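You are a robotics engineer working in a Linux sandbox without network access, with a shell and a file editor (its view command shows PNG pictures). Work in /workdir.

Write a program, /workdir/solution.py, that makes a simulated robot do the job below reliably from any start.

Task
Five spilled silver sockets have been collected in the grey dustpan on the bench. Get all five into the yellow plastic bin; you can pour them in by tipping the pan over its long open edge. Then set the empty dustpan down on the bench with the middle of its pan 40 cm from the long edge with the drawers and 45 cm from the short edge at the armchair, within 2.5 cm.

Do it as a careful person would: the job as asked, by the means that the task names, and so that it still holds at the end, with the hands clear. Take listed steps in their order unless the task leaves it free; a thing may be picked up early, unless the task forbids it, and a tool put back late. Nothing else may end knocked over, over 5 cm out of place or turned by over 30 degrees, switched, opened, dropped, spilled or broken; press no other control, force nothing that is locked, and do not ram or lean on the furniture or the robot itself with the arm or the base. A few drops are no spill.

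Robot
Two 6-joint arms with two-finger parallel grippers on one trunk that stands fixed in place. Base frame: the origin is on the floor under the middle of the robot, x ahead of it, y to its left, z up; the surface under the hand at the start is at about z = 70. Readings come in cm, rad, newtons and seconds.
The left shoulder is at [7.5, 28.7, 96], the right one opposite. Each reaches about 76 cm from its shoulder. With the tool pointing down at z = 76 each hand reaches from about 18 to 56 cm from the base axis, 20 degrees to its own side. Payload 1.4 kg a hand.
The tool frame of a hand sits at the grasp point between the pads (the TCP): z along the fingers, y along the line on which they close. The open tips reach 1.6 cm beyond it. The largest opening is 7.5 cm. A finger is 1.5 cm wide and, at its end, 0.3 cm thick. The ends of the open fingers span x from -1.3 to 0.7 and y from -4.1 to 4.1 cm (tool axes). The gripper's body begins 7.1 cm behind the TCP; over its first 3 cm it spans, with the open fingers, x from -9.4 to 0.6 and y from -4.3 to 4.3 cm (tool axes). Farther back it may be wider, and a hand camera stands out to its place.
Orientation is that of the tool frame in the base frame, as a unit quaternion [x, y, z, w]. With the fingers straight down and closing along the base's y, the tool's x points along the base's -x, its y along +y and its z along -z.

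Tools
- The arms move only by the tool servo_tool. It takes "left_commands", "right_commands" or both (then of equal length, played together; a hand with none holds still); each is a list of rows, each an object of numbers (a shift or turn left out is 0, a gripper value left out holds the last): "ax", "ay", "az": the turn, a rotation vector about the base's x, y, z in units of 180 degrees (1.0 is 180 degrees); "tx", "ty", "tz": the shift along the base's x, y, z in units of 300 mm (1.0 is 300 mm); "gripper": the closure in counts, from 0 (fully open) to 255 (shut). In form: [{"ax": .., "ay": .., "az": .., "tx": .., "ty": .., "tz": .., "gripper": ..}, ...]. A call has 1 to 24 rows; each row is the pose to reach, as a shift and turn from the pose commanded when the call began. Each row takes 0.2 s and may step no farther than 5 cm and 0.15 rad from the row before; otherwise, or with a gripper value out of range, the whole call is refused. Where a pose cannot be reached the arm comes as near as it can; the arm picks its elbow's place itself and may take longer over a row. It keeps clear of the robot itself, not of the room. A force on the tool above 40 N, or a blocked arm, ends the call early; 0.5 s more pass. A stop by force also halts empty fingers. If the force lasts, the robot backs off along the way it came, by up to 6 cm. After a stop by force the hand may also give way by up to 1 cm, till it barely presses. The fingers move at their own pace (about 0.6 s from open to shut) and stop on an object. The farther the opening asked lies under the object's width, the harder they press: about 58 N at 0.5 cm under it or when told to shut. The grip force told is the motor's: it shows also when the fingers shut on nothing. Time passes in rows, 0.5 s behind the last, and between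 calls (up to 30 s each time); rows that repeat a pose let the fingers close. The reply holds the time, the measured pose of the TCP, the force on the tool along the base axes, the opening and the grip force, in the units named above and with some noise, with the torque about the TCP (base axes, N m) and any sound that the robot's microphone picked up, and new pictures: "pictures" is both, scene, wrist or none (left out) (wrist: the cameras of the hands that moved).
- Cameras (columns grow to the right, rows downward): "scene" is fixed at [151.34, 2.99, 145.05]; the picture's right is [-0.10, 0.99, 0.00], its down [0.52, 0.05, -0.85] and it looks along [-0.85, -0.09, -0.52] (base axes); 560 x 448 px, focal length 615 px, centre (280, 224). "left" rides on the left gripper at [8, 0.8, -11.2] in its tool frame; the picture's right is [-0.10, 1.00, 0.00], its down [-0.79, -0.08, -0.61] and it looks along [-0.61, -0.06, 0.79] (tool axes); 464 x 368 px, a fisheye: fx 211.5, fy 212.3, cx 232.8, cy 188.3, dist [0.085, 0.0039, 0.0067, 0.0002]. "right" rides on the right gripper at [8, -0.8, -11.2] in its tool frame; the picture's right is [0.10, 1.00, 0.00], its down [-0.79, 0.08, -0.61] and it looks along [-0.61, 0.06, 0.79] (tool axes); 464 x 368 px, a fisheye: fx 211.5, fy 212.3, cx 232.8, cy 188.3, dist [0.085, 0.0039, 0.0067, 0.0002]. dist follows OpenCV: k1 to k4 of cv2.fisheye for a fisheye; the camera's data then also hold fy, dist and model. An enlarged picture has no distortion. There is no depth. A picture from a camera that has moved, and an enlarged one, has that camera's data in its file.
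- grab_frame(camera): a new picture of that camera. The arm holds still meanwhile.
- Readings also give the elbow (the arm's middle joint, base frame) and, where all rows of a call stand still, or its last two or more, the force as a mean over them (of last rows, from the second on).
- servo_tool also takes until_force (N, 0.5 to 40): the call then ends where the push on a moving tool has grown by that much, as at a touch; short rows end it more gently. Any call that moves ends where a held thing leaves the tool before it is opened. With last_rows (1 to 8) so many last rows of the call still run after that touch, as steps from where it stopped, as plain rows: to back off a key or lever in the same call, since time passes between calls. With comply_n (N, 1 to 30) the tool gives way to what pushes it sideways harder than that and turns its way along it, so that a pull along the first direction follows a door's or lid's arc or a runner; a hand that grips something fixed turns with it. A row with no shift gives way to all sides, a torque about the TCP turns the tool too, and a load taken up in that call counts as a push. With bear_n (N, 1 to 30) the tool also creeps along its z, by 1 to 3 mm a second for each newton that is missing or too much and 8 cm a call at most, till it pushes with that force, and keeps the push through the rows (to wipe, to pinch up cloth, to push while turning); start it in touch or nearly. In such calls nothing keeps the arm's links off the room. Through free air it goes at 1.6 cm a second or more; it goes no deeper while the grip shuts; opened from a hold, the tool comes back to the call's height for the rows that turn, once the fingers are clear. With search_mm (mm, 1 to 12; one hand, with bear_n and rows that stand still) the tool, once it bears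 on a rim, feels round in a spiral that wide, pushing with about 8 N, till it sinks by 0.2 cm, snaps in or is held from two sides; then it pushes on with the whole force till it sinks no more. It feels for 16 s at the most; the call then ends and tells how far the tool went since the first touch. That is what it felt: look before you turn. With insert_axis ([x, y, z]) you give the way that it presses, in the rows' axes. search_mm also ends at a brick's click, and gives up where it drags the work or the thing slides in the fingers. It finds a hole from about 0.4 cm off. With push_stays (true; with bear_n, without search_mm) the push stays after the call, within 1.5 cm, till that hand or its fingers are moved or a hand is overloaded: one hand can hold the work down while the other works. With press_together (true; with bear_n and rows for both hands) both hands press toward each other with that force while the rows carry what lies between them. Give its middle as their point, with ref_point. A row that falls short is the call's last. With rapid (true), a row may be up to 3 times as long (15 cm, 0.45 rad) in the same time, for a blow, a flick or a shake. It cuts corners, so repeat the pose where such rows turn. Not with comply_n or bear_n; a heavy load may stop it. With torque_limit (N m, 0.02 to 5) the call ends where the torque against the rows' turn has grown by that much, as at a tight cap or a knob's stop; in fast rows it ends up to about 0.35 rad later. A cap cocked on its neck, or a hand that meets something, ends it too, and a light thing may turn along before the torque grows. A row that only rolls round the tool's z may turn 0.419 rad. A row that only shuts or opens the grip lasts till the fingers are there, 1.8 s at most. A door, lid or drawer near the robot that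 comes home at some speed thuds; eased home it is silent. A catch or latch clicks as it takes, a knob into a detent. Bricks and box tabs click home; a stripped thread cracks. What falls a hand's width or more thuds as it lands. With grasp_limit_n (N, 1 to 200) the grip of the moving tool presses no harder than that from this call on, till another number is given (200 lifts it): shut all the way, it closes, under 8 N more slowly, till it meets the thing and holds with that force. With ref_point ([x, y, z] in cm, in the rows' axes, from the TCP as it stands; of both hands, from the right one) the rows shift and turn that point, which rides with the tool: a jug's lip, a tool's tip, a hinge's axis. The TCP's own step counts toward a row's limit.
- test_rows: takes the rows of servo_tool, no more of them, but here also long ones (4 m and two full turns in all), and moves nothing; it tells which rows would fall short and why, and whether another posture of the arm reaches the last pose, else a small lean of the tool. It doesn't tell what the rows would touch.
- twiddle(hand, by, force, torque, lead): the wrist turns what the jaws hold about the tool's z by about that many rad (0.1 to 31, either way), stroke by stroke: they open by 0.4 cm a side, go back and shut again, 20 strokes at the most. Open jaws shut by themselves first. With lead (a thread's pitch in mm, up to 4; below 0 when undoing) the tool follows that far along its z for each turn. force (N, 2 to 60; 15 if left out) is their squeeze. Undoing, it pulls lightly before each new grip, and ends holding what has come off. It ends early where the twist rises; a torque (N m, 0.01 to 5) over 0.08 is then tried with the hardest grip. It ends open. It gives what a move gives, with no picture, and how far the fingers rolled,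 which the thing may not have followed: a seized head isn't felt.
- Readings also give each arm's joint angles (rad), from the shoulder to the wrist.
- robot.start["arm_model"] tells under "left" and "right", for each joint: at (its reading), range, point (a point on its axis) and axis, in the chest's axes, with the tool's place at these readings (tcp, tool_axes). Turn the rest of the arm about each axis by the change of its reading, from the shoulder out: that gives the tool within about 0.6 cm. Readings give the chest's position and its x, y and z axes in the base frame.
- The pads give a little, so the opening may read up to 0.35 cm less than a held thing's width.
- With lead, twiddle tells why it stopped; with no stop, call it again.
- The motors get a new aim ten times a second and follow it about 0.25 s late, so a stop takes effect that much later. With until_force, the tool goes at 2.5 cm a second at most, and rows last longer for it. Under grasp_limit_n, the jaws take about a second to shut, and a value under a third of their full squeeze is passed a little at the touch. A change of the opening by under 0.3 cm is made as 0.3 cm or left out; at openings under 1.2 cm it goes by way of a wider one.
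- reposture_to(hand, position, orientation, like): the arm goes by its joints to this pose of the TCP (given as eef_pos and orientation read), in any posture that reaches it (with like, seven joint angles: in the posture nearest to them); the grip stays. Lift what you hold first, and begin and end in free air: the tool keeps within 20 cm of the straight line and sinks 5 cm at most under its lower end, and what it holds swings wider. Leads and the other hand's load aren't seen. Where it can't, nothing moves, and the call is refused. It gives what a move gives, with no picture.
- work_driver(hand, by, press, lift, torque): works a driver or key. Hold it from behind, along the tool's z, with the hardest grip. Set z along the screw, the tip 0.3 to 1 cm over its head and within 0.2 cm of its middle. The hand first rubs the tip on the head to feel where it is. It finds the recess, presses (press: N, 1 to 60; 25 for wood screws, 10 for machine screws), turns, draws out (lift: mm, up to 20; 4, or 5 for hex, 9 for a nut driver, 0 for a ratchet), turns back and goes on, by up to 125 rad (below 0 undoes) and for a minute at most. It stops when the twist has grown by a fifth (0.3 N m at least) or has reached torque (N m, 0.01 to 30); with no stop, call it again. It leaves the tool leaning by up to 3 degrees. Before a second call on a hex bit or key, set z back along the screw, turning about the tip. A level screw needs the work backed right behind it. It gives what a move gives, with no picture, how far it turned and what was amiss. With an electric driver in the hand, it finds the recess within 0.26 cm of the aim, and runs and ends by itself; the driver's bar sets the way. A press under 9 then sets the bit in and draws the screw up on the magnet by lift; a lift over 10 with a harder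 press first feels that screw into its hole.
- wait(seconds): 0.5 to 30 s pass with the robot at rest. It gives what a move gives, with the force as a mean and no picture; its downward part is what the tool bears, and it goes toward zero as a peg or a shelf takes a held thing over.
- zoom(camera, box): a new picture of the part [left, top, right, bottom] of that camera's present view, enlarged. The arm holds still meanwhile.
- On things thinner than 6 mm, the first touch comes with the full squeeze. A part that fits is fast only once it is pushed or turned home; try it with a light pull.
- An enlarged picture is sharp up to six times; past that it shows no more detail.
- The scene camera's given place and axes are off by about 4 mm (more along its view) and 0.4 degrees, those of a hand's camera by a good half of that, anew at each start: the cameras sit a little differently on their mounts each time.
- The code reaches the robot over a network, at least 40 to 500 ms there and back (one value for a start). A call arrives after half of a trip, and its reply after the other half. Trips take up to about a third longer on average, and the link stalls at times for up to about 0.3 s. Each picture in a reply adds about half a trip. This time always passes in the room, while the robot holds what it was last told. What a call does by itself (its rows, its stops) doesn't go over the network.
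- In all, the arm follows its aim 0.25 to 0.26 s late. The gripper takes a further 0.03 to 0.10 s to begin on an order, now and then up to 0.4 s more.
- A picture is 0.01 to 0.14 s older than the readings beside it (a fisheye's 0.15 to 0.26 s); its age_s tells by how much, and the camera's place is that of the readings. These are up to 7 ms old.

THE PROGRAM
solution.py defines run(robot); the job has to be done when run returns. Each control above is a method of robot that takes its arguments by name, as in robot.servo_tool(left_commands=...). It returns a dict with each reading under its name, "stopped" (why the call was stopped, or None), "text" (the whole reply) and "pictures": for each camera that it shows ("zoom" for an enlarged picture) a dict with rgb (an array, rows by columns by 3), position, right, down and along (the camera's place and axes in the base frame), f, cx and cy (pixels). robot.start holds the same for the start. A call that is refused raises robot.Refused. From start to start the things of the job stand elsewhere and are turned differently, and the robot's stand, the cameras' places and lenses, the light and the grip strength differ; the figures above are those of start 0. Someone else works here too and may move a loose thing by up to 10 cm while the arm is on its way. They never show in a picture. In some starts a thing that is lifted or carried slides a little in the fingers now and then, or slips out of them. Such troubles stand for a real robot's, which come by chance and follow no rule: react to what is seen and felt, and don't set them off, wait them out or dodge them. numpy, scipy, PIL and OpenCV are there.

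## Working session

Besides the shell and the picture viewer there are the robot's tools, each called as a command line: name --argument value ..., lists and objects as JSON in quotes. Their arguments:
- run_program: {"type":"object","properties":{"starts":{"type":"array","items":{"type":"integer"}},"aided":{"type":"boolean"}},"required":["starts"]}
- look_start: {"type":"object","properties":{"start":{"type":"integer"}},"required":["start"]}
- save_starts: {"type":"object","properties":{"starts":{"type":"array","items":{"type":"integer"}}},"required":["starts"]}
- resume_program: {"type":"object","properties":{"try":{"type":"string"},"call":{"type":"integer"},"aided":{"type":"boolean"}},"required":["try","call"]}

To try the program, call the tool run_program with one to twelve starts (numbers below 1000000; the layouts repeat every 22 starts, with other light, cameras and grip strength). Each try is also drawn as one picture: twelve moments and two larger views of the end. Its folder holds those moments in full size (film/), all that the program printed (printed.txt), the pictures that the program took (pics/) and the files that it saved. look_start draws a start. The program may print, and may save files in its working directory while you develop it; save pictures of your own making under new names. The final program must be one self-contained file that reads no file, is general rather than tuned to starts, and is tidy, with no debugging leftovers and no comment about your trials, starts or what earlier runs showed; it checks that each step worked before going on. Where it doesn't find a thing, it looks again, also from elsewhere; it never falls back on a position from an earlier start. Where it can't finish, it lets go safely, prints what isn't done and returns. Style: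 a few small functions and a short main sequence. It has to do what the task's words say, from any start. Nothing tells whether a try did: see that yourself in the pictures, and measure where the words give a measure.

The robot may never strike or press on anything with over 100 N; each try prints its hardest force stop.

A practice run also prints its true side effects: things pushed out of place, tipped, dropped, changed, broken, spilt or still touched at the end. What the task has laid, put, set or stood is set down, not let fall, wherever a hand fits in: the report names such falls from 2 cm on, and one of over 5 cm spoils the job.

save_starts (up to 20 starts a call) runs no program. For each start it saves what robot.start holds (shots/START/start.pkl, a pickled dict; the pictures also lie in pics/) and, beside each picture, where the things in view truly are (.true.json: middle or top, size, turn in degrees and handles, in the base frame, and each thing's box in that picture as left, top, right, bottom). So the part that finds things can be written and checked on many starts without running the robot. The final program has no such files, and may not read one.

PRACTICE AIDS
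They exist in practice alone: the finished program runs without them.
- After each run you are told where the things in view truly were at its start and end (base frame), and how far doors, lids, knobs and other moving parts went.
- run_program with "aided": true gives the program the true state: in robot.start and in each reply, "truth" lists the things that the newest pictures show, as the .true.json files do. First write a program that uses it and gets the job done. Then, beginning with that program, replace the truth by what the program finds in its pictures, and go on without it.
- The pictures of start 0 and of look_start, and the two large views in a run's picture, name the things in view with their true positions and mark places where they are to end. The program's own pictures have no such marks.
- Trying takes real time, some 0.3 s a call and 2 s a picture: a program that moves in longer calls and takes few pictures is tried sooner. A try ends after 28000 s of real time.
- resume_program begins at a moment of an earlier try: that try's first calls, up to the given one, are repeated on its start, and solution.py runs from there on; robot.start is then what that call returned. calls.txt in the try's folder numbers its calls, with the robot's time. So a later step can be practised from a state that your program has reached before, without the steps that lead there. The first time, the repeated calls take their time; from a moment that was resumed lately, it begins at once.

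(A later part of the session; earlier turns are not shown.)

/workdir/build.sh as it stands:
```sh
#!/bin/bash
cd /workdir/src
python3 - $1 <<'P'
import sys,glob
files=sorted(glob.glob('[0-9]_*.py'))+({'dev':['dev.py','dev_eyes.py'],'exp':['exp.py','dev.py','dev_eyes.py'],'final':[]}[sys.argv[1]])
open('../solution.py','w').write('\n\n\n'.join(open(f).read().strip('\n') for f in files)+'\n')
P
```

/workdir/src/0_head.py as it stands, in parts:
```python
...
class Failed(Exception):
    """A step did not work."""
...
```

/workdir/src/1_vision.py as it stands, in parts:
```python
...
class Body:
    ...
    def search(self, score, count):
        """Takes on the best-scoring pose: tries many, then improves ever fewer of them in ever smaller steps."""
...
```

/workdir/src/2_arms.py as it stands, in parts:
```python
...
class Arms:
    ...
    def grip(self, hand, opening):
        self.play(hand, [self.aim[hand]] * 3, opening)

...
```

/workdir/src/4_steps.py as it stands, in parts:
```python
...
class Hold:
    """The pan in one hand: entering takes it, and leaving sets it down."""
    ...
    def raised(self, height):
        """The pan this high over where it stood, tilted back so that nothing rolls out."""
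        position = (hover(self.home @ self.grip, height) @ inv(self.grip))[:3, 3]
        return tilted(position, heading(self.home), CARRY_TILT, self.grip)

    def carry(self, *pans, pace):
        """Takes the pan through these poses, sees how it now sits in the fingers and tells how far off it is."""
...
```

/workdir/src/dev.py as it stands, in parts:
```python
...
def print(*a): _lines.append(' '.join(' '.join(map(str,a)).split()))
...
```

run_program --starts '[72,78,86,87,71,73,74,76,80,81]' --aided true

```text
start 72: the program ran to its end; ended at 84 s after 67 calls; force stops 0; side effects: none; picture: runs/016_start72/film.png
truly, at the start (base frame, cm): 19 mm socket middle [39.6, 7.1, 71.8], turned -45.0 degrees; parts bin middle [59.8, -20.8, 76.2], turned -140.0 degrees; 17 mm socket middle [45.2, 7.1, 71.8], turned -45.0 degrees; 13 mm socket middle [39.6, 12.7, 71.7], turned -45.0 degrees; 10 mm socket middle [39.6, 1.4, 71.8], turned -45.0 degrees; 8 mm socket middle [33.9, 7.1, 71.7], turned -45.0 degrees; dustpan middle [36.9, 9.7, 73.2], turned -45.0 degrees; repair bench top top [79.2, 11.3, 70.0], turned -45.0 degrees; lever paddle middle [18.5, 32.6, 70.7], turned -45.0 degrees; steel parts dish middle [3.5, 31.8, 72.1], turned -45.0 degrees; tool drawer middle [17.9, 26.9, 59.1], slid to 0.0 (shut 0.0, open 33.0)
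truly, at the end (base frame, cm): 19 mm socket middle [67.1, -21.8, 71.5], turned -101.0 degrees; parts bin middle [59.9, -20.8, 76.2], turned -140.0 degrees; 13 mm socket middle [68.4, -26.2, 71.2], turned -82.0 degrees; 10 mm socket middle [61.0, -29.1, 71.3], turned 116.0 degrees; 8 mm socket middle [62.4, -19.1, 71.3], turned 157.0 degrees; dustpan middle [58.8, 17.1, 73.2], turned -31.0 degrees; repair bench top top [79.2, 11.3, 70.0], turned -45.0 degrees; worn castor middle [54.1, 36.6, 122.9], turned -45.0 degrees; spray bottle trigger middle [85.6, -22.8, 92.5], turned to -0.0 degrees (shut 0.0, open 20.0); worn castor wheel middle [54.3, 36.4, 124.5], turned to -0.0 degrees (shut 0.0, open 360.0); lever paddle middle [18.5, 32.6, 70.7], turned -45.0 degrees; steel parts dish middle [3.5, 31.8, 72.1], turned -45.0 degrees; spare plate screw middle [76.8, -14.0, 70.4], turned -25.0 degrees; spare plate screw middle [80.1, -19.5, 70.4], turned -145.0 degrees
truly, parts that move: tool drawer slides from 0 (shut) to 330 (open) mm: 0 at the start, 0 to 0 on the way, 0 at the end; worn castor wheel turns from 0 (shut) to 360 (open) degrees: -0 at the start, -0 to -0 on the way, -0 at the end; parts drawer slides from 0 (shut) to 330 (open) mm: 0 at the start, 0 to 0 on the way, 0 at the end; third castor wheel turns from 0 (shut) to 360 (open) degrees: -0 at the start, -0 to -0 on the way, -0 at the end; spray bottle trigger turns from 0 (shut) to 20 (open) degrees: -0 at the start, -0 to -0 on the way, -0 at the end

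start 78: the program ran to its end; ended at 132 s after 100 calls; force stops 0; side effects: none; picture: runs/016_start78/film.png
truly, at the start (base frame, cm): 19 mm socket middle [39.6, 7.1, 71.8], turned -45.0 degrees; parts bin middle [57.9, -24.1, 76.2], turned 49.0 degrees; 17 mm socket middle [45.2, 7.1, 71.8], turned -45.0 degrees; 13 mm socket middle [39.6, 12.7, 71.7], turned -45.0 degrees; 10 mm socket middle [39.6, 1.4, 71.8], turned -45.0 degrees; 8 mm socket middle [33.9, 7.1, 71.7], turned -45.0 degrees; dustpan middle [36.9, 9.7, 73.2], turned -45.0 degrees; repair bench top top [79.2, 11.3, 70.0], turned -45.0 degrees; lever paddle middle [18.5, 32.6, 70.7], turned -45.0 degrees; tool drawer middle [17.9, 26.9, 59.1], slid to 0.0 (shut 0.0, open 33.0)
truly, at the end (base frame, cm): 19 mm socket middle [60.0, -32.5, 71.8], turned 121.0 degrees; parts bin middle [57.9, -24.1, 76.2], turned 49.0 degrees; 17 mm socket middle [61.6, -28.0, 71.4], turned 64.0 degrees; 13 mm socket middle [58.7, -29.1, 71.2], turned 170.0 degrees; 10 mm socket middle [64.7, -27.2, 71.3], turned -88.0 degrees; 8 mm socket middle [55.0, -28.3, 71.2], turned 142.0 degrees; dustpan middle [59.0, 17.8, 73.2], turned -36.0 degrees; repair bench top top [79.2, 11.3, 70.0], turned -45.0 degrees; worn castor middle [54.1, 36.6, 122.9], turned -45.0 degrees; worn castor wheel middle [54.3, 36.4, 124.5], turned to -0.0 degrees (shut 0.0, open 360.0); spray bottle trigger middle [85.6, -22.8, 92.5], turned to -0.0 degrees (shut 0.0, open 20.0); lever paddle middle [18.5, 32.6, 70.7], turned -45.0 degrees
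truly, parts that move: tool drawer slides from 0 (shut) to 330 (open) mm: 0 at the start, 0 to 0 on the way, 0 at the end; worn castor wheel turns from 0 (shut) to 360 (open) degrees: -0 at the start, -0 to -0 on the way, -0 at the end; parts drawer slides from 0 (shut) to 330 (open) mm: 0 at the start, 0 to 0 on the way, 0 at the end; third castor wheel turns from 0 (shut) to 360 (open) degrees: -0 at the start, -0 to -0 on the way, -0 at the end; spray bottle trigger turns from 0 (shut) to 20 (open) degrees: -0 at the start, -0 to -0 on the way, -0 at the end; gas lift socket turns from 0 (shut) to 12 (open) degrees: -0 at the start, -0 to -0 on the way, -0 at the end; gas lift column slides from 0 (shut) to 100 (open) mm: 69.2 at the start, 69.2 to 69.2 on the way, 69.2 at the end

start 86: the program ran to its end; ended at 105 s after 67 calls; force stops 0; side effects: none; picture: runs/016_start86/film.png
truly, at the start (base frame, cm): 19 mm socket middle [43.1, 3.5, 71.8], turned -45.0 degrees; parts bin middle [62.4, -20.2, 76.2], turned -153.0 degrees; 17 mm socket middle [48.8, 3.5, 71.8], turned -45.0 degrees; 13 mm socket middle [43.1, 9.2, 71.7], turned -45.0 degrees; 10 mm socket middle [43.1, -2.1, 71.8], turned -45.0 degrees; 8 mm socket middle [37.5, 3.5, 71.7], turned -45.0 degrees; dustpan middle [40.5, 6.2, 73.2], turned -45.0 degrees; repair bench top top [82.7, 7.8, 70.0], turned -45.0 degrees; lever paddle middle [22.0, 29.1, 70.7], turned -45.0 degrees; steel parts dish middle [7.1, 28.3, 72.1], turned -45.0 degrees; tool drawer middle [21.4, 23.4, 59.1], slid to 0.0 (shut 0.0, open 33.0)
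truly, at the end (base frame, cm): 19 mm socket middle [70.6, -26.8, 71.5], turned 84.0 degrees; parts bin middle [62.4, -20.2, 76.2], turned -153.0 degrees; 17 mm socket middle [61.2, -18.3, 71.4], turned 61.0 degrees; 13 mm socket middle [70.6, -24.5, 71.2], turned -113.0 degrees; 10 mm socket middle [65.9, -27.7, 71.2], turned -139.0 degrees; 8 mm socket middle [63.4, -22.1, 71.2], turned -33.0 degrees; dustpan middle [62.1, 13.1, 73.2], turned -25.0 degrees; repair bench top top [82.7, 7.8, 70.0], turned -45.0 degrees; third castor wheel middle [28.7, 48.0, 124.5], turned to -0.0 degrees (shut 0.0, open 360.0); lever paddle middle [22.0, 29.1, 70.7], turned -45.0 degrees; worn castor middle [57.6, 33.1, 122.9], turned -45.0 degrees; worn castor wheel middle [57.9, 32.8, 124.5], turned to -0.0 degrees (shut 0.0, open 360.0); steel parts dish middle [7.1, 28.3, 72.1], turned -45.0 degrees; spray bottle trigger middle [89.1, -26.3, 92.5], turned to -0.0 degrees (shut 0.0, open 20.0); sponge middle [10.6, 46.0, 71.6]
truly, parts that move: tool drawer slides from 0 (shut) to 330 (open) mm: 0 at the start, 0 to 0 on the way, 0 at the end; third castor wheel turns from 0 (shut) to 360 (open) degrees: -0 at the start, -0 to -0 on the way, -0 at the end; worn castor wheel turns from 0 (shut) to 360 (open) degrees: -0 at the start, -0 to -0 on the way, -0 at the end; parts drawer slides from 0 (shut) to 330 (open) mm: 0 at the start, 0 to 0 on the way, 0 at the end; spray bottle trigger turns from 0 (shut) to 20 (open) degrees: -0 at the start, -0 to -0 on the way, -0 at the end

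start 87: the program ran to its end; ended at 87 s after 67 calls; force stops 0; side effects: none; picture: runs/016_start87/film.png
truly, at the start (base frame, cm): 19 mm socket middle [43.1, 3.6, 71.8], turned -45.0 degrees; parts bin middle [61.7, -21.9, 76.2], turned 124.0 degrees; 17 mm socket middle [48.8, 3.6, 71.8], turned -45.0 degrees; 13 mm socket middle [43.1, 9.2, 71.7], turned -45.0 degrees; 10 mm socket middle [43.1, -2.1, 71.8], turned -45.0 degrees; 8 mm socket middle [37.5, 3.6, 71.7], turned -45.0 degrees; dustpan middle [40.5, 6.2, 73.2], turned -45.0 degrees; repair bench top top [82.7, 7.8, 70.0], turned -45.0 degrees; lever paddle middle [22.0, 29.1, 70.7], turned -45.0 degrees; worn castor middle [57.6, 33.1, 122.9], turned -45.0 degrees; worn castor wheel middle [57.9, 32.9, 124.5], turned to -0.0 degrees (shut 0.0, open 360.0); tool drawer middle [21.4, 23.4, 59.1], slid to 0.0 (shut 0.0, open 33.0)
truly, at the end (base frame, cm): 19 mm socket middle [63.9, -26.5, 71.5], turned -109.0 degrees; parts bin middle [61.7, -22.0, 76.2], turned 124.0 degrees; 17 mm socket middle [71.2, -18.2, 71.4], turned 35.0 degrees; 13 mm socket middle [63.8, -21.5, 71.3], turned -177.0 degrees; 10 mm socket middle [60.2, -21.4, 71.2], turned 172.0 degrees; 8 mm socket middle [67.7, -15.6, 71.3], turned -94.0 degrees; dustpan middle [62.3, 14.1, 73.2], turned -31.0 degrees; repair bench top top [82.7, 7.8, 70.0], turned -45.0 degrees; third castor wheel middle [28.7, 48.0, 124.5], turned to -0.0 degrees (shut 0.0, open 360.0); lever paddle middle [22.0, 29.1, 70.7], turned -45.0 degrees; spray bottle trigger middle [89.1, -26.3, 92.5], turned to -0.0 degrees (shut 0.0, open 20.0)
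truly, parts that move: worn castor wheel turns from 0 (shut) to 360 (open) degrees: -0 at the start, -0 to -0 on the way, -0 at the end; tool drawer slides from 0 (shut) to 330 (open) mm: 0 at the start, 0 to 0 on the way, 0 at the end; third castor wheel turns from 0 (shut) to 360 (open) degrees: -0 at the start, -0 to -0 on the way, -0 at the end; parts drawer slides from 0 (shut) to 330 (open) mm: 0 at the start, 0 to 0 on the way, 0 at the end; spray bottle trigger turns from 0 (shut) to 20 (open) degrees: -0 at the start, -0 to -0 on the way, -0 at the end

start 71: the program ran to its end; ended at 117 s after 93 calls; force stops 0; side effects: none; picture: runs/016_start71/film.png
truly, at the start (base frame, cm): 19 mm socket middle [43.1, 3.6, 71.8], turned -45.0 degrees; parts bin middle [65.3, -24.4, 76.2], turned -122.0 degrees; 17 mm socket middle [48.8, 3.6, 71.8], turned -45.0 degrees; 13 mm socket middle [43.1, 9.2, 71.7], turned -45.0 degrees; 10 mm socket middle [43.1, -2.1, 71.8], turned -45.0 degrees; 8 mm socket middle [37.5, 3.6, 71.7], turned -45.0 degrees; dustpan middle [40.5, 6.2, 73.2], turned -45.0 degrees; repair bench top top [82.7, 7.8, 70.0], turned -45.0 degrees; lever paddle middle [22.0, 29.1, 70.7], turned -45.0 degrees; worn castor middle [57.6, 33.1, 122.9], turned -45.0 degrees; steel parts dish middle [7.1, 28.3, 72.1], turned -45.0 degrees; worn castor wheel middle [57.9, 32.9, 124.5], turned to -0.0 degrees (shut 0.0, open 360.0); tool drawer middle [21.4, 23.4, 59.1], slid to 0.0 (shut 0.0, open 33.0)
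truly, at the end (base frame, cm): 19 mm socket middle [73.7, -29.2, 72.1], turned -24.0 degrees; parts bin middle [65.3, -24.4, 76.2], turned -122.0 degrees; 13 mm socket middle [74.5, -23.3, 71.2], turned -110.0 degrees; 10 mm socket middle [72.9, -31.6, 71.2], turned -32.0 degrees; 8 mm socket middle [72.9, -25.2, 71.3], turned -146.0 degrees; dustpan middle [62.3, 14.4, 73.2], turned -40.0 degrees; repair bench top top [82.7, 7.8, 70.0], turned -45.0 degrees; third castor wheel middle [28.7, 48.0, 124.5], turned to -0.0 degrees (shut 0.0, open 360.0); worn castor middle [57.6, 33.1, 122.9], turned -45.0 degrees; worn castor wheel middle [57.9, 32.9, 124.5], turned to -0.0 degrees (shut 0.0, open 360.0); lever paddle middle [22.0, 29.1, 70.7], turned -45.0 degrees; steel parts dish middle [7.1, 28.3, 72.1], turned -45.0 degrees; spray bottle trigger middle [89.1, -26.3, 92.5], turned to -0.0 degrees (shut 0.0, open 20.0)
truly, parts that move: worn castor wheel turns from 0 (shut) to 360 (open) degrees: -0 at the start, -0 to -0 on the way, -0 at the end; tool drawer slides from 0 (shut) to 330 (open) mm: 0 at the start, 0 to 0 on the way, 0 at the end; third castor wheel turns from 0 (shut) to 360 (open) degrees: -0 at the start, -0 to -0 on the way, -0 at the end; parts drawer slides from 0 (shut) to 330 (open) mm: 0 at the start, 0 to 0 on the way, 0 at the end; gas lift column slides from 0 (shut) to 100 (open) mm: 69.2 at the start, 69.2 to 69.2 on the way, 69.2 at the end; gas lift socket turns from 0 (shut) to 12 (open) degrees: -0 at the start, -0 to -0 on the way, -0 at the end; spray bottle trigger turns from 0 (shut) to 20 (open) degrees: -0 at the start, -0 to -0 on the way, -0 at the end

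start 73: the program ran to its end; ended at 149 s after 99 calls; force stops 0; side effects: none; picture: runs/016_start73/film.png
truly, at the start (base frame, cm): 19 mm socket middle [43.1, 10.6, 71.8], turned -45.0 degrees; parts bin middle [61.9, -15.4, 76.2], turned -85.0 degrees; 17 mm socket middle [48.8, 10.6, 71.8], turned -45.0 degrees; 13 mm socket middle [43.1, 16.3, 71.7], turned -45.0 degrees; 10 mm socket middle [43.1, 5.0, 71.8], turned -45.0 degrees; 8 mm socket middle [37.5, 10.6, 71.7], turned -45.0 degrees; dustpan middle [40.4, 13.3, 73.2], turned -45.0 degrees; repair bench top top [82.7, 14.9, 70.0], turned -45.0 degrees; lever paddle middle [22.0, 36.2, 70.7], turned -45.0 degrees; worn castor middle [57.6, 40.2, 122.9], turned -45.0 degrees; worn castor wheel middle [57.9, 39.9, 124.5], turned to -0.0 degrees (shut 0.0, open 360.0); steel parts dish middle [7.1, 35.4, 72.1], turned -45.0 degrees; tool drawer middle [21.4, 30.5, 59.1], slid to 0.0 (shut 0.0, open 33.0)
truly, at the end (base frame, cm): 19 mm socket middle [54.1, -20.9, 71.5], turned 76.0 degrees; parts bin middle [62.0, -15.5, 76.2], turned -85.0 degrees; 17 mm socket middle [71.8, -15.6, 71.4], turned -83.0 degrees; 13 mm socket middle [69.8, -18.9, 71.3], turned 5.0 degrees; 10 mm socket middle [72.2, -18.5, 71.8], turned -6.0 degrees; 8 mm socket middle [61.7, -19.2, 71.2], turned 73.0 degrees; dustpan middle [62.9, 20.8, 73.2], turned -35.0 degrees; repair bench top top [82.7, 14.9, 70.0], turned -45.0 degrees; lever paddle middle [22.0, 36.2, 70.7], turned -45.0 degrees; worn castor middle [57.6, 40.2, 122.9], turned -45.0 degrees; worn castor wheel middle [57.9, 39.9, 124.5], turned to -0.0 degrees (shut 0.0, open 360.0); steel parts dish middle [7.1, 35.4, 72.1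], turned -45.0 degrees; spray bottle trigger middle [89.1, -19.2, 92.5], turned to -0.0 degrees (shut 0.0, open 20.0)
truly, parts that move: worn castor wheel turns from 0 (shut) to 360 (open) degrees: -0 at the start, -0 to -0 on the way, -0 at the end; tool drawer slides from 0 (shut) to 330 (open) mm: 0 at the start, 0 to 0 on the way, 0 at the end; parts drawer slides from 0 (shut) to 330 (open) mm: 0 at the start, 0 to 0 on the way, 0 at the end; third castor wheel turns from 0 (shut) to 360 (open) degrees: -0 at the start, -0 to -0 on the way, -0 at the end; spray bottle trigger turns from 0 (shut) to 20 (open) degrees: -0 at the start, -0 to -0 on the way, -0 at the end; gas lift socket turns from 0 (shut) to 12 (open) degrees: -0 at the start, -0 to -0 on the way, -0 at the end

start 74: the program ran to its end; ended at 143 s after 99 calls; force stops 0; side effects: none; picture: runs/016_start74/film.png
truly, at the start (base frame, cm): 19 mm socket middle [43.1, 3.5, 71.8], turned -45.0 degrees; parts bin middle [59.3, -23.4, 76.2], turned -136.0 degrees; 17 mm socket middle [48.8, 3.5, 71.8], turned -45.0 degrees; 13 mm socket middle [43.1, 9.2, 71.7], turned -45.0 degrees; 10 mm socket middle [43.1, -2.1, 71.8], turned -45.0 degrees; 8 mm socket middle [37.5, 3.5, 71.7], turned -45.0 degrees; dustpan middle [40.5, 6.2, 73.2], turned -45.0 degrees; repair bench top top [82.7, 7.8, 70.0], turned -45.0 degrees; lever paddle middle [22.0, 29.1, 70.7], turned -45.0 degrees; steel parts dish middle [7.1, 28.3, 72.1], turned -45.0 degrees; worn castor middle [57.6, 33.1, 122.9], turned -45.0 degrees; worn castor wheel middle [57.9, 32.8, 124.5], turned to -0.0 degrees (shut 0.0, open 360.0); tool drawer middle [21.4, 23.4, 59.1], slid to 0.0 (shut 0.0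, open 33.0)
truly, at the end (base frame, cm): 19 mm socket middle [65.5, -22.6, 71.5], turned -26.0 degrees; parts bin middle [59.3, -23.4, 76.2], turned -136.0 degrees; 17 mm socket middle [58.1, -25.5, 71.4], turned 20.0 degrees; 13 mm socket middle [63.2, -25.3, 71.2], turned 51.0 degrees; 8 mm socket middle [63.8, -31.7, 71.2], turned -155.0 degrees; dustpan middle [62.9, 14.0, 73.2], turned -36.0 degrees; repair bench top top [82.7, 7.8, 70.0], turned -45.0 degrees; third castor wheel middle [28.7, 48.0, 124.5], turned to -0.0 degrees (shut 0.0, open 360.0); worn castor middle [57.6, 33.1, 122.9], turned -45.0 degrees; worn castor wheel middle [57.9, 32.8, 124.5], turned to -0.0 degrees (shut 0.0, open 360.0); lever paddle middle [22.0, 29.1, 70.7], turned -45.0 degrees; steel parts dish middle [7.1, 28.3, 72.1], turned -45.0 degrees; spray bottle trigger middle [89.1, -26.3, 92.5], turned to -0.0 degrees (shut 0.0, open 20.0)
truly, parts that move: worn castor wheel turns from 0 (shut) to 360 (open) degrees: -0 at the start, -0 to -0 on the way, -0 at the end; tool drawer slides from 0 (shut) to 330 (open) mm: 0 at the start, 0 to 0 on the way, 0 at the end; third castor wheel turns from 0 (shut) to 360 (open) degrees: -0 at the start, -0 to -0 on the way, -0 at the end; parts drawer slides from 0 (shut) to 330 (open) mm: 0 at the start, 0 to 0 on the way, 0 at the end; spray bottle trigger turns from 0 (shut) to 20 (open) degrees: -0 at the start, -0 to -0 on the way, -0 at the end; gas lift column slides from 0 (shut) to 100 (open) mm: 69.2 at the start, 69.2 to 69.2 on the way, 69.2 at the end; gas lift socket turns from 0 (shut) to 12 (open) degrees: -0 at the start, -0 to -0 on the way, -0 at the end

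start 76: the program ran to its end; ended at 139 s after 93 calls; force stops 0; side effects: none; picture: runs/016_start76/film.png
truly, at the start (base frame, cm): 19 mm socket middle [43.1, 3.6, 71.8], turned -45.0 degrees; parts bin middle [61.5, -24.4, 76.2], turned -142.0 degrees; 17 mm socket middle [48.8, 3.6, 71.8], turned -45.0 degrees; 13 mm socket middle [43.1, 9.2, 71.7], turned -45.0 degrees; 10 mm socket middle [43.1, -2.1, 71.8], turned -45.0 degrees; 8 mm socket middle [37.5, 3.6, 71.7], turned -45.0 degrees; dustpan middle [40.5, 6.2, 73.2], turned -45.0 degrees; repair bench top top [82.7, 7.8, 70.0], turned -45.0 degrees; lever paddle middle [22.0, 29.1, 70.7], turned -45.0 degrees; worn castor middle [57.6, 33.1, 122.9], turned -45.0 degrees; worn castor wheel middle [57.9, 32.9, 124.5], turned to -0.0 degrees (shut 0.0, open 360.0); steel parts dish middle [7.1, 28.3, 72.1], turned -45.0 degrees; tool drawer middle [21.4, 23.4, 59.1], slid to 0.0 (shut 0.0, open 33.0)
truly, at the end (base frame, cm): 19 mm socket middle [65.0, -30.9, 71.5], turned -67.0 degrees; parts bin middle [61.6, -24.5, 76.2], turned -142.0 degrees; 17 mm socket middle [64.3, -33.7, 71.4], turned 121.0 degrees; 13 mm socket middle [63.1, -29.3, 71.3], turned 119.0 degrees; 10 mm socket middle [65.6, -27.3, 71.2], turned -152.0 degrees; 8 mm socket middle [71.2, -28.3, 71.2], turned 1.0 degrees; dustpan middle [62.9, 14.9, 73.2], turned -41.0 degrees; repair bench top top [82.7, 7.8, 70.0], turned -45.0 degrees; lever paddle middle [22.0, 29.1, 70.7], turned -45.0 degrees; worn castor middle [57.6, 33.1, 122.9], turned -45.0 degrees; worn castor wheel middle [57.9, 32.9, 124.5], turned to -0.0 degrees (shut 0.0, open 360.0); steel parts dish middle [7.1, 28.3, 72.1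], turned -45.0 degrees; spray bottle trigger middle [89.1, -26.3, 92.5], turned to -0.0 degrees (shut 0.0, open 20.0); sponge middle [10.6, 46.0, 71.6]
truly, parts that move: worn castor wheel turns from 0 (shut) to 360 (open) degrees: -0 at the start, -0 to -0 on the way, -0 at the end; tool drawer slides from 0 (shut) to 330 (open) mm: 0 at the start, 0 to 0 on the way, 0 at the end; third castor wheel turns from 0 (shut) to 360 (open) degrees: -0 at the start, -0 to -0 on the way, -0 at the end; parts drawer slides from 0 (shut) to 330 (open) mm: 0 at the start, 0 to 0 on the way, 0 at the end; gas lift socket turns from 0 (shut) to 12 (open) degrees: -0 at the start, -0 to -0 on the way, -0 at the end; gas lift column slides from 0 (shut) to 100 (open) mm: 69.2 at the start, 69.2 to 69.2 on the way, 69.2 at the end; spray bottle trigger turns from 0 (shut) to 20 (open) degrees: -0 at the start, -0 to -0 on the way, -0 at the end

start 80: the program ran to its end; ended at 131 s after 99 calls; force stops 0; side effects: none; picture: runs/016_start80/film.png
truly, at the start (base frame, cm): 19 mm socket middle [46.7, 7.1, 71.8], turned -45.0 degrees; parts bin middle [59.7, -17.3, 76.2], turned -62.0 degrees; 17 mm socket middle [52.3, 7.1, 71.8], turned -45.0 degrees; 13 mm socket middle [46.7, 12.7, 71.7], turned -45.0 degrees; 10 mm socket middle [46.7, 1.4, 71.8], turned -45.0 degrees; 8 mm socket middle [41.0, 7.1, 71.7], turned -45.0 degrees; dustpan middle [44.0, 9.7, 73.2], turned -45.0 degrees; repair bench top top [86.3, 11.3, 70.0], turned -45.0 degrees; lever paddle middle [25.6, 32.6, 70.7], turned -45.0 degrees; steel parts dish middle [10.6, 31.8, 72.1], turned -45.0 degrees; worn castor middle [61.2, 36.6, 122.9], turned -45.0 degrees;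 tool drawer middle [25.0, 26.9, 59.1], slid to 0.0 (shut 0.0, open 33.0); worn castor wheel middle [61.4, 36.4, 124.5], turned to -0.0 degrees (shut 0.0, open 360.0)
truly, at the end (base frame, cm): 19 mm socket middle [59.9, -23.3, 71.5], turned -63.0 degrees; parts bin middle [59.7, -17.4, 76.2], turned -62.0 degrees; 17 mm socket middle [61.5, -18.4, 71.4], turned 88.0 degrees; 13 mm socket middle [57.2, -21.1, 71.2], turned -4.0 degrees; 10 mm socket middle [65.0, -18.8, 71.2], turned -125.0 degrees; 8 mm socket middle [60.5, -20.7, 71.2], turned -91.0 degrees; dustpan middle [68.0, 19.1, 73.2], turned -56.0 degrees; repair bench top top [86.3, 11.3, 70.0], turned -45.0 degrees; lever paddle middle [25.6, 32.6, 70.7], turned -45.0 degrees; steel parts dish middle [10.6, 31.8, 72.1], turned -45.0 degrees; worn castor middle [61.2, 36.6, 122.9], turned -45.0 degrees; worn castor wheel middle [61.4, 36.4, 124.5], turned to -0.0 degrees (shut 0.0, open 360.0)
truly, parts that move: tool drawer slides from 0 (shut) to 330 (open) mm: 0 at the start, 0 to 0 on the way, 0 at the end; worn castor wheel turns from 0 (shut) to 360 (open) degrees: -0 at the start, -0 to -0 on the way, -0 at the end; third castor wheel turns from 0 (shut) to 360 (open) degrees: -0 at the start, -0 to -0 on the way, -0 at the end; parts drawer slides from 0 (shut) to 330 (open) mm: 0 at the start, 0 to 0 on the way, 0 at the end

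start 81: the program ran to its end; ended at 85 s after 67 calls; force stops 0; side effects: none; picture: runs/016_start81/film.png
truly, at the start (base frame, cm): 19 mm socket middle [43.1, 3.6, 71.8], turned -45.0 degrees; parts bin middle [59.5, -22.3, 76.2], turned -63.0 degrees; 17 mm socket middle [48.8, 3.6, 71.8], turned -45.0 degrees; 13 mm socket middle [43.1, 9.2, 71.7], turned -45.0 degrees; 10 mm socket middle [43.1, -2.1, 71.8], turned -45.0 degrees; 8 mm socket middle [37.5, 3.6, 71.7], turned -45.0 degrees; dustpan middle [40.5, 6.2, 73.2], turned -45.0 degrees; repair bench top top [82.7, 7.8, 70.0], turned -45.0 degrees; lever paddle middle [22.0, 29.1, 70.7], turned -45.0 degrees; worn castor middle [57.6, 33.1, 122.9], turned -45.0 degrees; worn castor wheel middle [57.9, 32.9, 124.5], turned to -0.0 degrees (shut 0.0, open 360.0); tool drawer middle [21.4, 23.4, 59.1], slid to 0.0 (shut 0.0, open 33.0)
truly, at the end (base frame, cm): 19 mm socket middle [60.5, -22.3, 71.8], turned -152.0 degrees; parts bin middle [59.6, -22.5, 76.2], turned -62.0 degrees; 17 mm socket middle [57.3, -26.0, 71.4], turned 103.0 degrees; 13 mm socket middle [61.9, -25.3, 71.2], turned 152.0 degrees; 10 mm socket middle [65.5, -24.0, 71.2], turned -89.0 degrees; 8 mm socket middle [65.7, -25.7, 71.8], turned 3.0 degrees; dustpan middle [62.8, 13.7, 73.2], turned -31.0 degrees; repair bench top top [82.7, 7.8, 70.0], turned -45.0 degrees; third castor wheel middle [28.7, 48.0, 124.5], turned to -0.0 degrees (shut 0.0, open 360.0); lever paddle middle [22.0, 29.1, 70.7], turned -45.0 degrees; spray bottle trigger middle [89.1, -26.3, 92.5], turned to -0.0 degrees (shut 0.0, open 20.0); sponge middle [10.6, 46.0, 71.6]
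truly, parts that move: worn castor wheel turns from 0 (shut) to 360 (open) degrees: -0 at the start, -0 to -0 on the way, -0 at the end; tool drawer slides from 0 (shut) to 330 (open) mm: 0 at the start, 0 to 0 on the way, 0 at the end; third castor wheel turns from 0 (shut) to 360 (open) degrees: -0 at the start, -0 to -0 on the way, -0 at the end; parts drawer slides from 0 (shut) to 330 (open) mm: 0 at the start, 0 to 0 on the way, 0 at the end; spray bottle trigger turns from 0 (shut) to 20 (open) degrees: -0 at the start, -0 to -0 on the way, -0 at the end
```

```bash
cd /workdir && python3 summ.py 016
```

```text
016_start71 maxerr 0.5cm 5deg goalerr [-0.3 -0.3] inbin 5 F 12 spots 0.03 grasps 2 thuds 4 notseen 2 reach 0 tool [ 0.3 -0.1 -0.8 -2. 1. 1.8]
     Trouble: stopped in row 3 (left hand): the held thing left the tool; the commanded pose is now the measured one
016_start72 maxerr 1.5cm 5deg goalerr [0.1 0.1] inbin 5 F 11 spots 0.01 grasps 1 thuds 3 notseen 0 reach 0 tool [-0.4 -2.3 -1.4 -6.9 -1.8 1.1]
016_start73 maxerr 0.9cm 2deg goalerr [0.5 0.2] inbin 5 F 14 spots 0.01 grasps 2 thuds 4 notseen 0 reach 0 tool [ 0.2 -1.2 -0.3 0.6 0.7 -0.1]
016_start74 maxerr 1.5cm 2deg goalerr [0.3 0.3] inbin 5 F 9 spots 0.02 grasps 2 thuds 3 notseen 0 reach 0 tool [-0.2 0.2 0.6 0.8 -3.6 1.8]
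016_start76 maxerr 0.4cm 3deg goalerr [-0.2  0.4] inbin 5 F 9 spots 0.02 grasps 2 thuds 4 notseen 0 reach 0 tool [-0. 0.4 0.5 -1. -2.9 -0.7]
     Trouble: stopped in row 3 (left hand): the held thing left the tool; the commanded pose is now the measured one
016_start78 maxerr 1.2cm 13deg goalerr [-0.2  0.2] inbin 5 F 10 spots 0.01 grasps 2 thuds 3 notseen 0 reach 0 tool [-0.8 -0.6 -0.3 -0.2 -3.6 0.7]
016_start80 maxerr 0.8cm 2deg goalerr [0.2 0.5] inbin 5 F 12 spots 0.02 grasps 2 thuds 0 notseen 0 reach 0 tool [ 0.5 -0.1 0.2 -0.2 -0.5 0.2]
016_start81 maxerr 1.6cm 9deg goalerr [0.4 0.5] inbin 5 F 13 spots 0.04 grasps 1 thuds 3 notseen 0 reach 0 tool [-0.2 -0.3 0.2 -1.6 -2.3 0.9]
016_start86 maxerr 0.7cm 5deg goalerr [0.1 0.2] inbin 5 F 15 spots 0.08 grasps 1 thuds 4 notseen 0 reach 0 tool [-0.3 -1. -0.5 -0.6 -2.1 1.5]
016_start87 maxerr 0.8cm 5deg goalerr [-0.3  0.4] inbin 5 F 9 spots 0.02 grasps 1 thuds 4 notseen 0 reach 0 tool [ 0.1 -0.4 -0.6 -2.3 -2.2 0.7]
```

```bash
cd /workdir && for s in 71 76; do grep -B12 -A6 "^Trouble" runs/016_start$s/log.txt | cut -c1-165; echo; done; python3 - <<'E'
import re,glob,numpy as np
for f in sorted(glob.glob('/workdir/runs/01[56]*/log.txt')):
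    E0=None
    for l in open(f):
        m=re.search(r'ERR \[([^\]]*)\]',l)
        if not m: continue
        e=np.array(m.group(1).split(),float); E0=e if E0 is None else E0; d=e-E0
        if np.linalg.norm(d[:3])>1.1 or np.linalg.norm(d[3:])>5.5: print(f.split('/')[-2],l[:150].strip())
E
```

```text
#70 left 7 t 91.8 [54.1 20.6 79.6] F [-1 0 2] open 6.4
L19 ok pan [65.7 11.1 70. ][-39.4 0. 0. ] bin [ 65.5 -23.1] -121 [[88, 62, 69], [67, 28, 62]] ERR [-0.2 1.1 0. 0. 0. -0.4] [0.2 1.3]
toolerr [-0.5 0.5 0.4 0.2 -2.2 1.5]
#74 left 6 t 95.3 [54.2 20.4 73.8] F [-1 0 3] open 6.4
L20 ok pan [65.7 11.1 70. ][-39.4 0. 0. ] bin [ 65.6 -23.1] -121 [[88, 62], [68, 65]] ERR [-0.2 1.2 0. 0. 0. -0.4] [0.3 1.3]
#77 left 3 t 97.8 [54.1 20.4 73.6] F [-2 0 2] open 2.18
#78 left 4 t 99.2 [52.9 20.8 75. ] F [ 4 -1 -4] open 2.18
L21 ok pan [64.7 11.9 70.6][-40.3 2.7 -0.3] bin [ 65.6 -23.2] -121 [[88, 68], [68, 62]] ERR [ 0. 1.2 0. 0.7 -0.1 -0.3] [0.3 1.2]
#81 left 3 t 101.2 [53.4 20.7 76.4] F [ 4 1 -5] open 2.18
L22 ok pan [65.2 11.8 71.8][-39. 2.7 -1.3] bin [ 65.5 -23.2] -121 [[88, 70], [69, 66]] ERR [ 0. 1.1 0. -0.4 -0.2 0.2] [0.2 1.2]
#84 left 3 t 103.2 [56.5 20.3 78.5] F [ 3 -1 -2] open 0.0 stopped in row 3 (left hand): the held thing left the tool; the commanded pose is now the measured one
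#85 left 3 t 104.8 [56.4 20.2 78.4] F [-2 -1 -1] open 6.36
Trouble: stopped in row 3 (left hand): the held thing left the tool; the commanded pose is now the measured one
#86 left 9 t 107.2 [56.3 20.3 89. ] F [-4 1 -2] open 6.36
#87 left 14 t 110.6 [ 21. 26.1 110.4] F [1 3 3] open 7.45
L23 ok pan [66.6 11.8 70. ][-40.3 0. 0. ] bin [ 65.5 -23.1] -121 [[84, 81, 70], [68, 65, 60]] ERR [-0.1 1.2 0. 0. 0. -0.3] [0.2 1.3]
L99 spots 0.03
The dustpan is emptied over the bin.
The dustpan is at the asked place.

#70 left 6 t 107.8 [54.5 19.8 80.2] F [ 3 -1 1] open 6.4
L19 ok pan [65.8 10.4 70. ][-39.9 0. 0. ] bin [ 61.8 -23.7] -142 [[81, 63, 69], [66, 33, 73]] ERR [-0.1 0.7 0. 0. 0. 0.1] [0.2 0.8]
toolerr [-0.3 0.4 -0.3 3.4 0.8 -1.3]
#74 left 6 t 112.4 [54.2 19.6 74.6] F [1 1 3] open 6.4
L20 ok pan [65.8 10.4 70. ][-39.6 0. 0. ] bin [ 61.7 -23.8] -142 [[82, 70], [70, 73]] ERR [-0. 0.6 0. 0. 0. 0.4] [0.1 0.7]
#77 left 3 t 115.5 [54.2 19.6 74.5] F [1 0 2] open 2.17
#78 left 4 t 117.2 [53.2 20.1 76. ] F [-1 0 -3] open 2.17
L21 ok pan [64.6 10.9 70.7][-41.1 2.9 -0.8] bin [ 61.7 -23.7] -142 [[78, 75], [67, 72]] ERR [0.1 0.7 0. 0.8 0.2 0.2] [0.1 0.8]
#81 left 3 t 119.9 [53.6 20.4 76.8] F [ 0 -1 -5] open 2.17
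L22 ok pan [65. 11.3 71.3][-40.1 2.5 -1.4] bin [ 61.8 -23.7] -142 [[79, 74], [67, 73]] ERR [ 0. 0.5 -0.1 -0.3 -0. 0.3] [0.2 0.8]
#84 left 3 t 123.4 [57.2 20.1 80. ] F [-2 0 0] open 0.0 stopped in row 3 (left hand): the held thing left the tool; the commanded pose is now the measured one
#85 left 3 t 125.2 [57.3 20.2 80. ] F [1 1 0] open 6.4
Trouble: stopped in row 3 (left hand): the held thing left the tool; the commanded pose is now the measured one
#86 left 7 t 127.4 [57.3 20.2 89.1] F [ 3 0 -2] open 6.4
#87 left 14 t 131.0 [ 21. 26. 110.4] F [1 2 2] open 7.5
L23 ok pan [67.2 11.7 70. ][-41.3 0. 0. ] bin [ 61.7 -23.6] -141 [[90, 83, 71], [62, 57, 73]] ERR [-0.1 0.6 0. 0. 0. -0.3] [0.1 0.9]
L99 spots 0.01
The dustpan is emptied over the bin.
The dustpan is at the asked place.

015_start68 L10 ok pan [56. -5.2 94.4][-27.1 18.2 27. ] bin [ 59. -18.5] -28 [[64, 22], [54, 58]] ERR [ 1.5 0.5 1.1 -2.3 -3.1 -1. ] [-0. 0.7]
015_start69 L10 ok pan [55.2 -7. 93.7][-28.6 20.7 28.6] bin [ 57.7 -20.4] 144 [[77, 11], [64, 51]] ERR [ 1.1 -0.2 1. -0.2 -1.1 -1.1] [-0.4 0. ]
015_start70 L10 ok pan [58.3 -9.6 93.5][-25.3 18.5 25.9] bin [ 61.6 -22.7] -69 [[76, 14], [65, 46]] ERR [ 1.2 -1. 0.4 -2.3 -1. 1.2] [ 0.4 -0.1]
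015_start78 L9 ok pan [ 53.9 -10. 91.7][-32.3 6.7 27.7] bin [ 58. -24.1] 50 [[83, 30], [50, 45]] ERR [ 0.3 -0.8 0.9 -1.2 -3. -2.2] [ 0.1 -0. ]
015_start78 L10 ok pan [ 54.7 -10. 93.2][-28.6 18.2 19.8] bin [ 58. -24.2] 50 [[79, 23], [49, 57]] ERR [ -0.2 -0.7 0.5 -10.1 -0. 3.2] [ 0.1 -0.1]
016_start72 L10 ok pan [56.6 -8.2 95. ][-25.6 17.2 26.5] bin [ 60. -20.9] -141 [[71, 16], [54, 59]] ERR [ 0.8 -1. 1. -4.1 -2.3 -0.4] [ 0.2 -0.1]
016_start74 L9 ok pan [56. -7.7 90.4][-29.9 8.9 27.8] bin [ 59.7 -22.8] -136 [[76, 28], [52, 35]] ERR [ 1.8 0.6 0.6 -0.3 -1.8 -0.9] [0.4 0.6]
016_start78 L9 ok pan [ 53.8 -10.1 91.6][-31.9 6.5 27.1] bin [ 57.8 -24.4] 50 [[85, 30], [58, 31]] ERR [ 0.1 -0.7 0.7 -2.6 -2.6 -1.5] [-0.1 -0.3]
016_start78 L10 ok pan [ 54.8 -10.3 93.5][-29.2 17.4 18.9] bin [ 57.9 -24. ] 50 [[77, 25], [46, 52]] ERR [ -0.3 -0.7 0.4 -12.3 0.3 3.8] [0. 0.1]
016_start81 L9 ok pan [54.6 -7.8 88.8][-24.8 17.6 30.4] bin [ 59.2 -22.7] -63 [[66, 42], [60, 51]] ERR [ 0.3 0.5 -1.2 6.4 5. 4.2] [-0.3 -0.4]
```

```bash
cd /workdir && cp src/exp.py src/exp_peek.txt && cp -r src src_bak2 && cat > src/exp.py <<'E'
_pour=Hold.pour
_dropped=[]
def _drop_pour(s):
    if _dropped: return _pour(s)
    h=[7,7,9,12][int(abs(s.arms.robot.start['left_eef_pos'][1])*100)%4]; _dropped.append(h)
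    for height in (5,h): s.carry(s.raised(height),pace=0.2)
    s.arms.grip(s.hand,4.5); raise Failed(f'forced drop from {h}')
Hold.pour=_drop_pour
E
./build.sh exp
```

```text
(no output)
```

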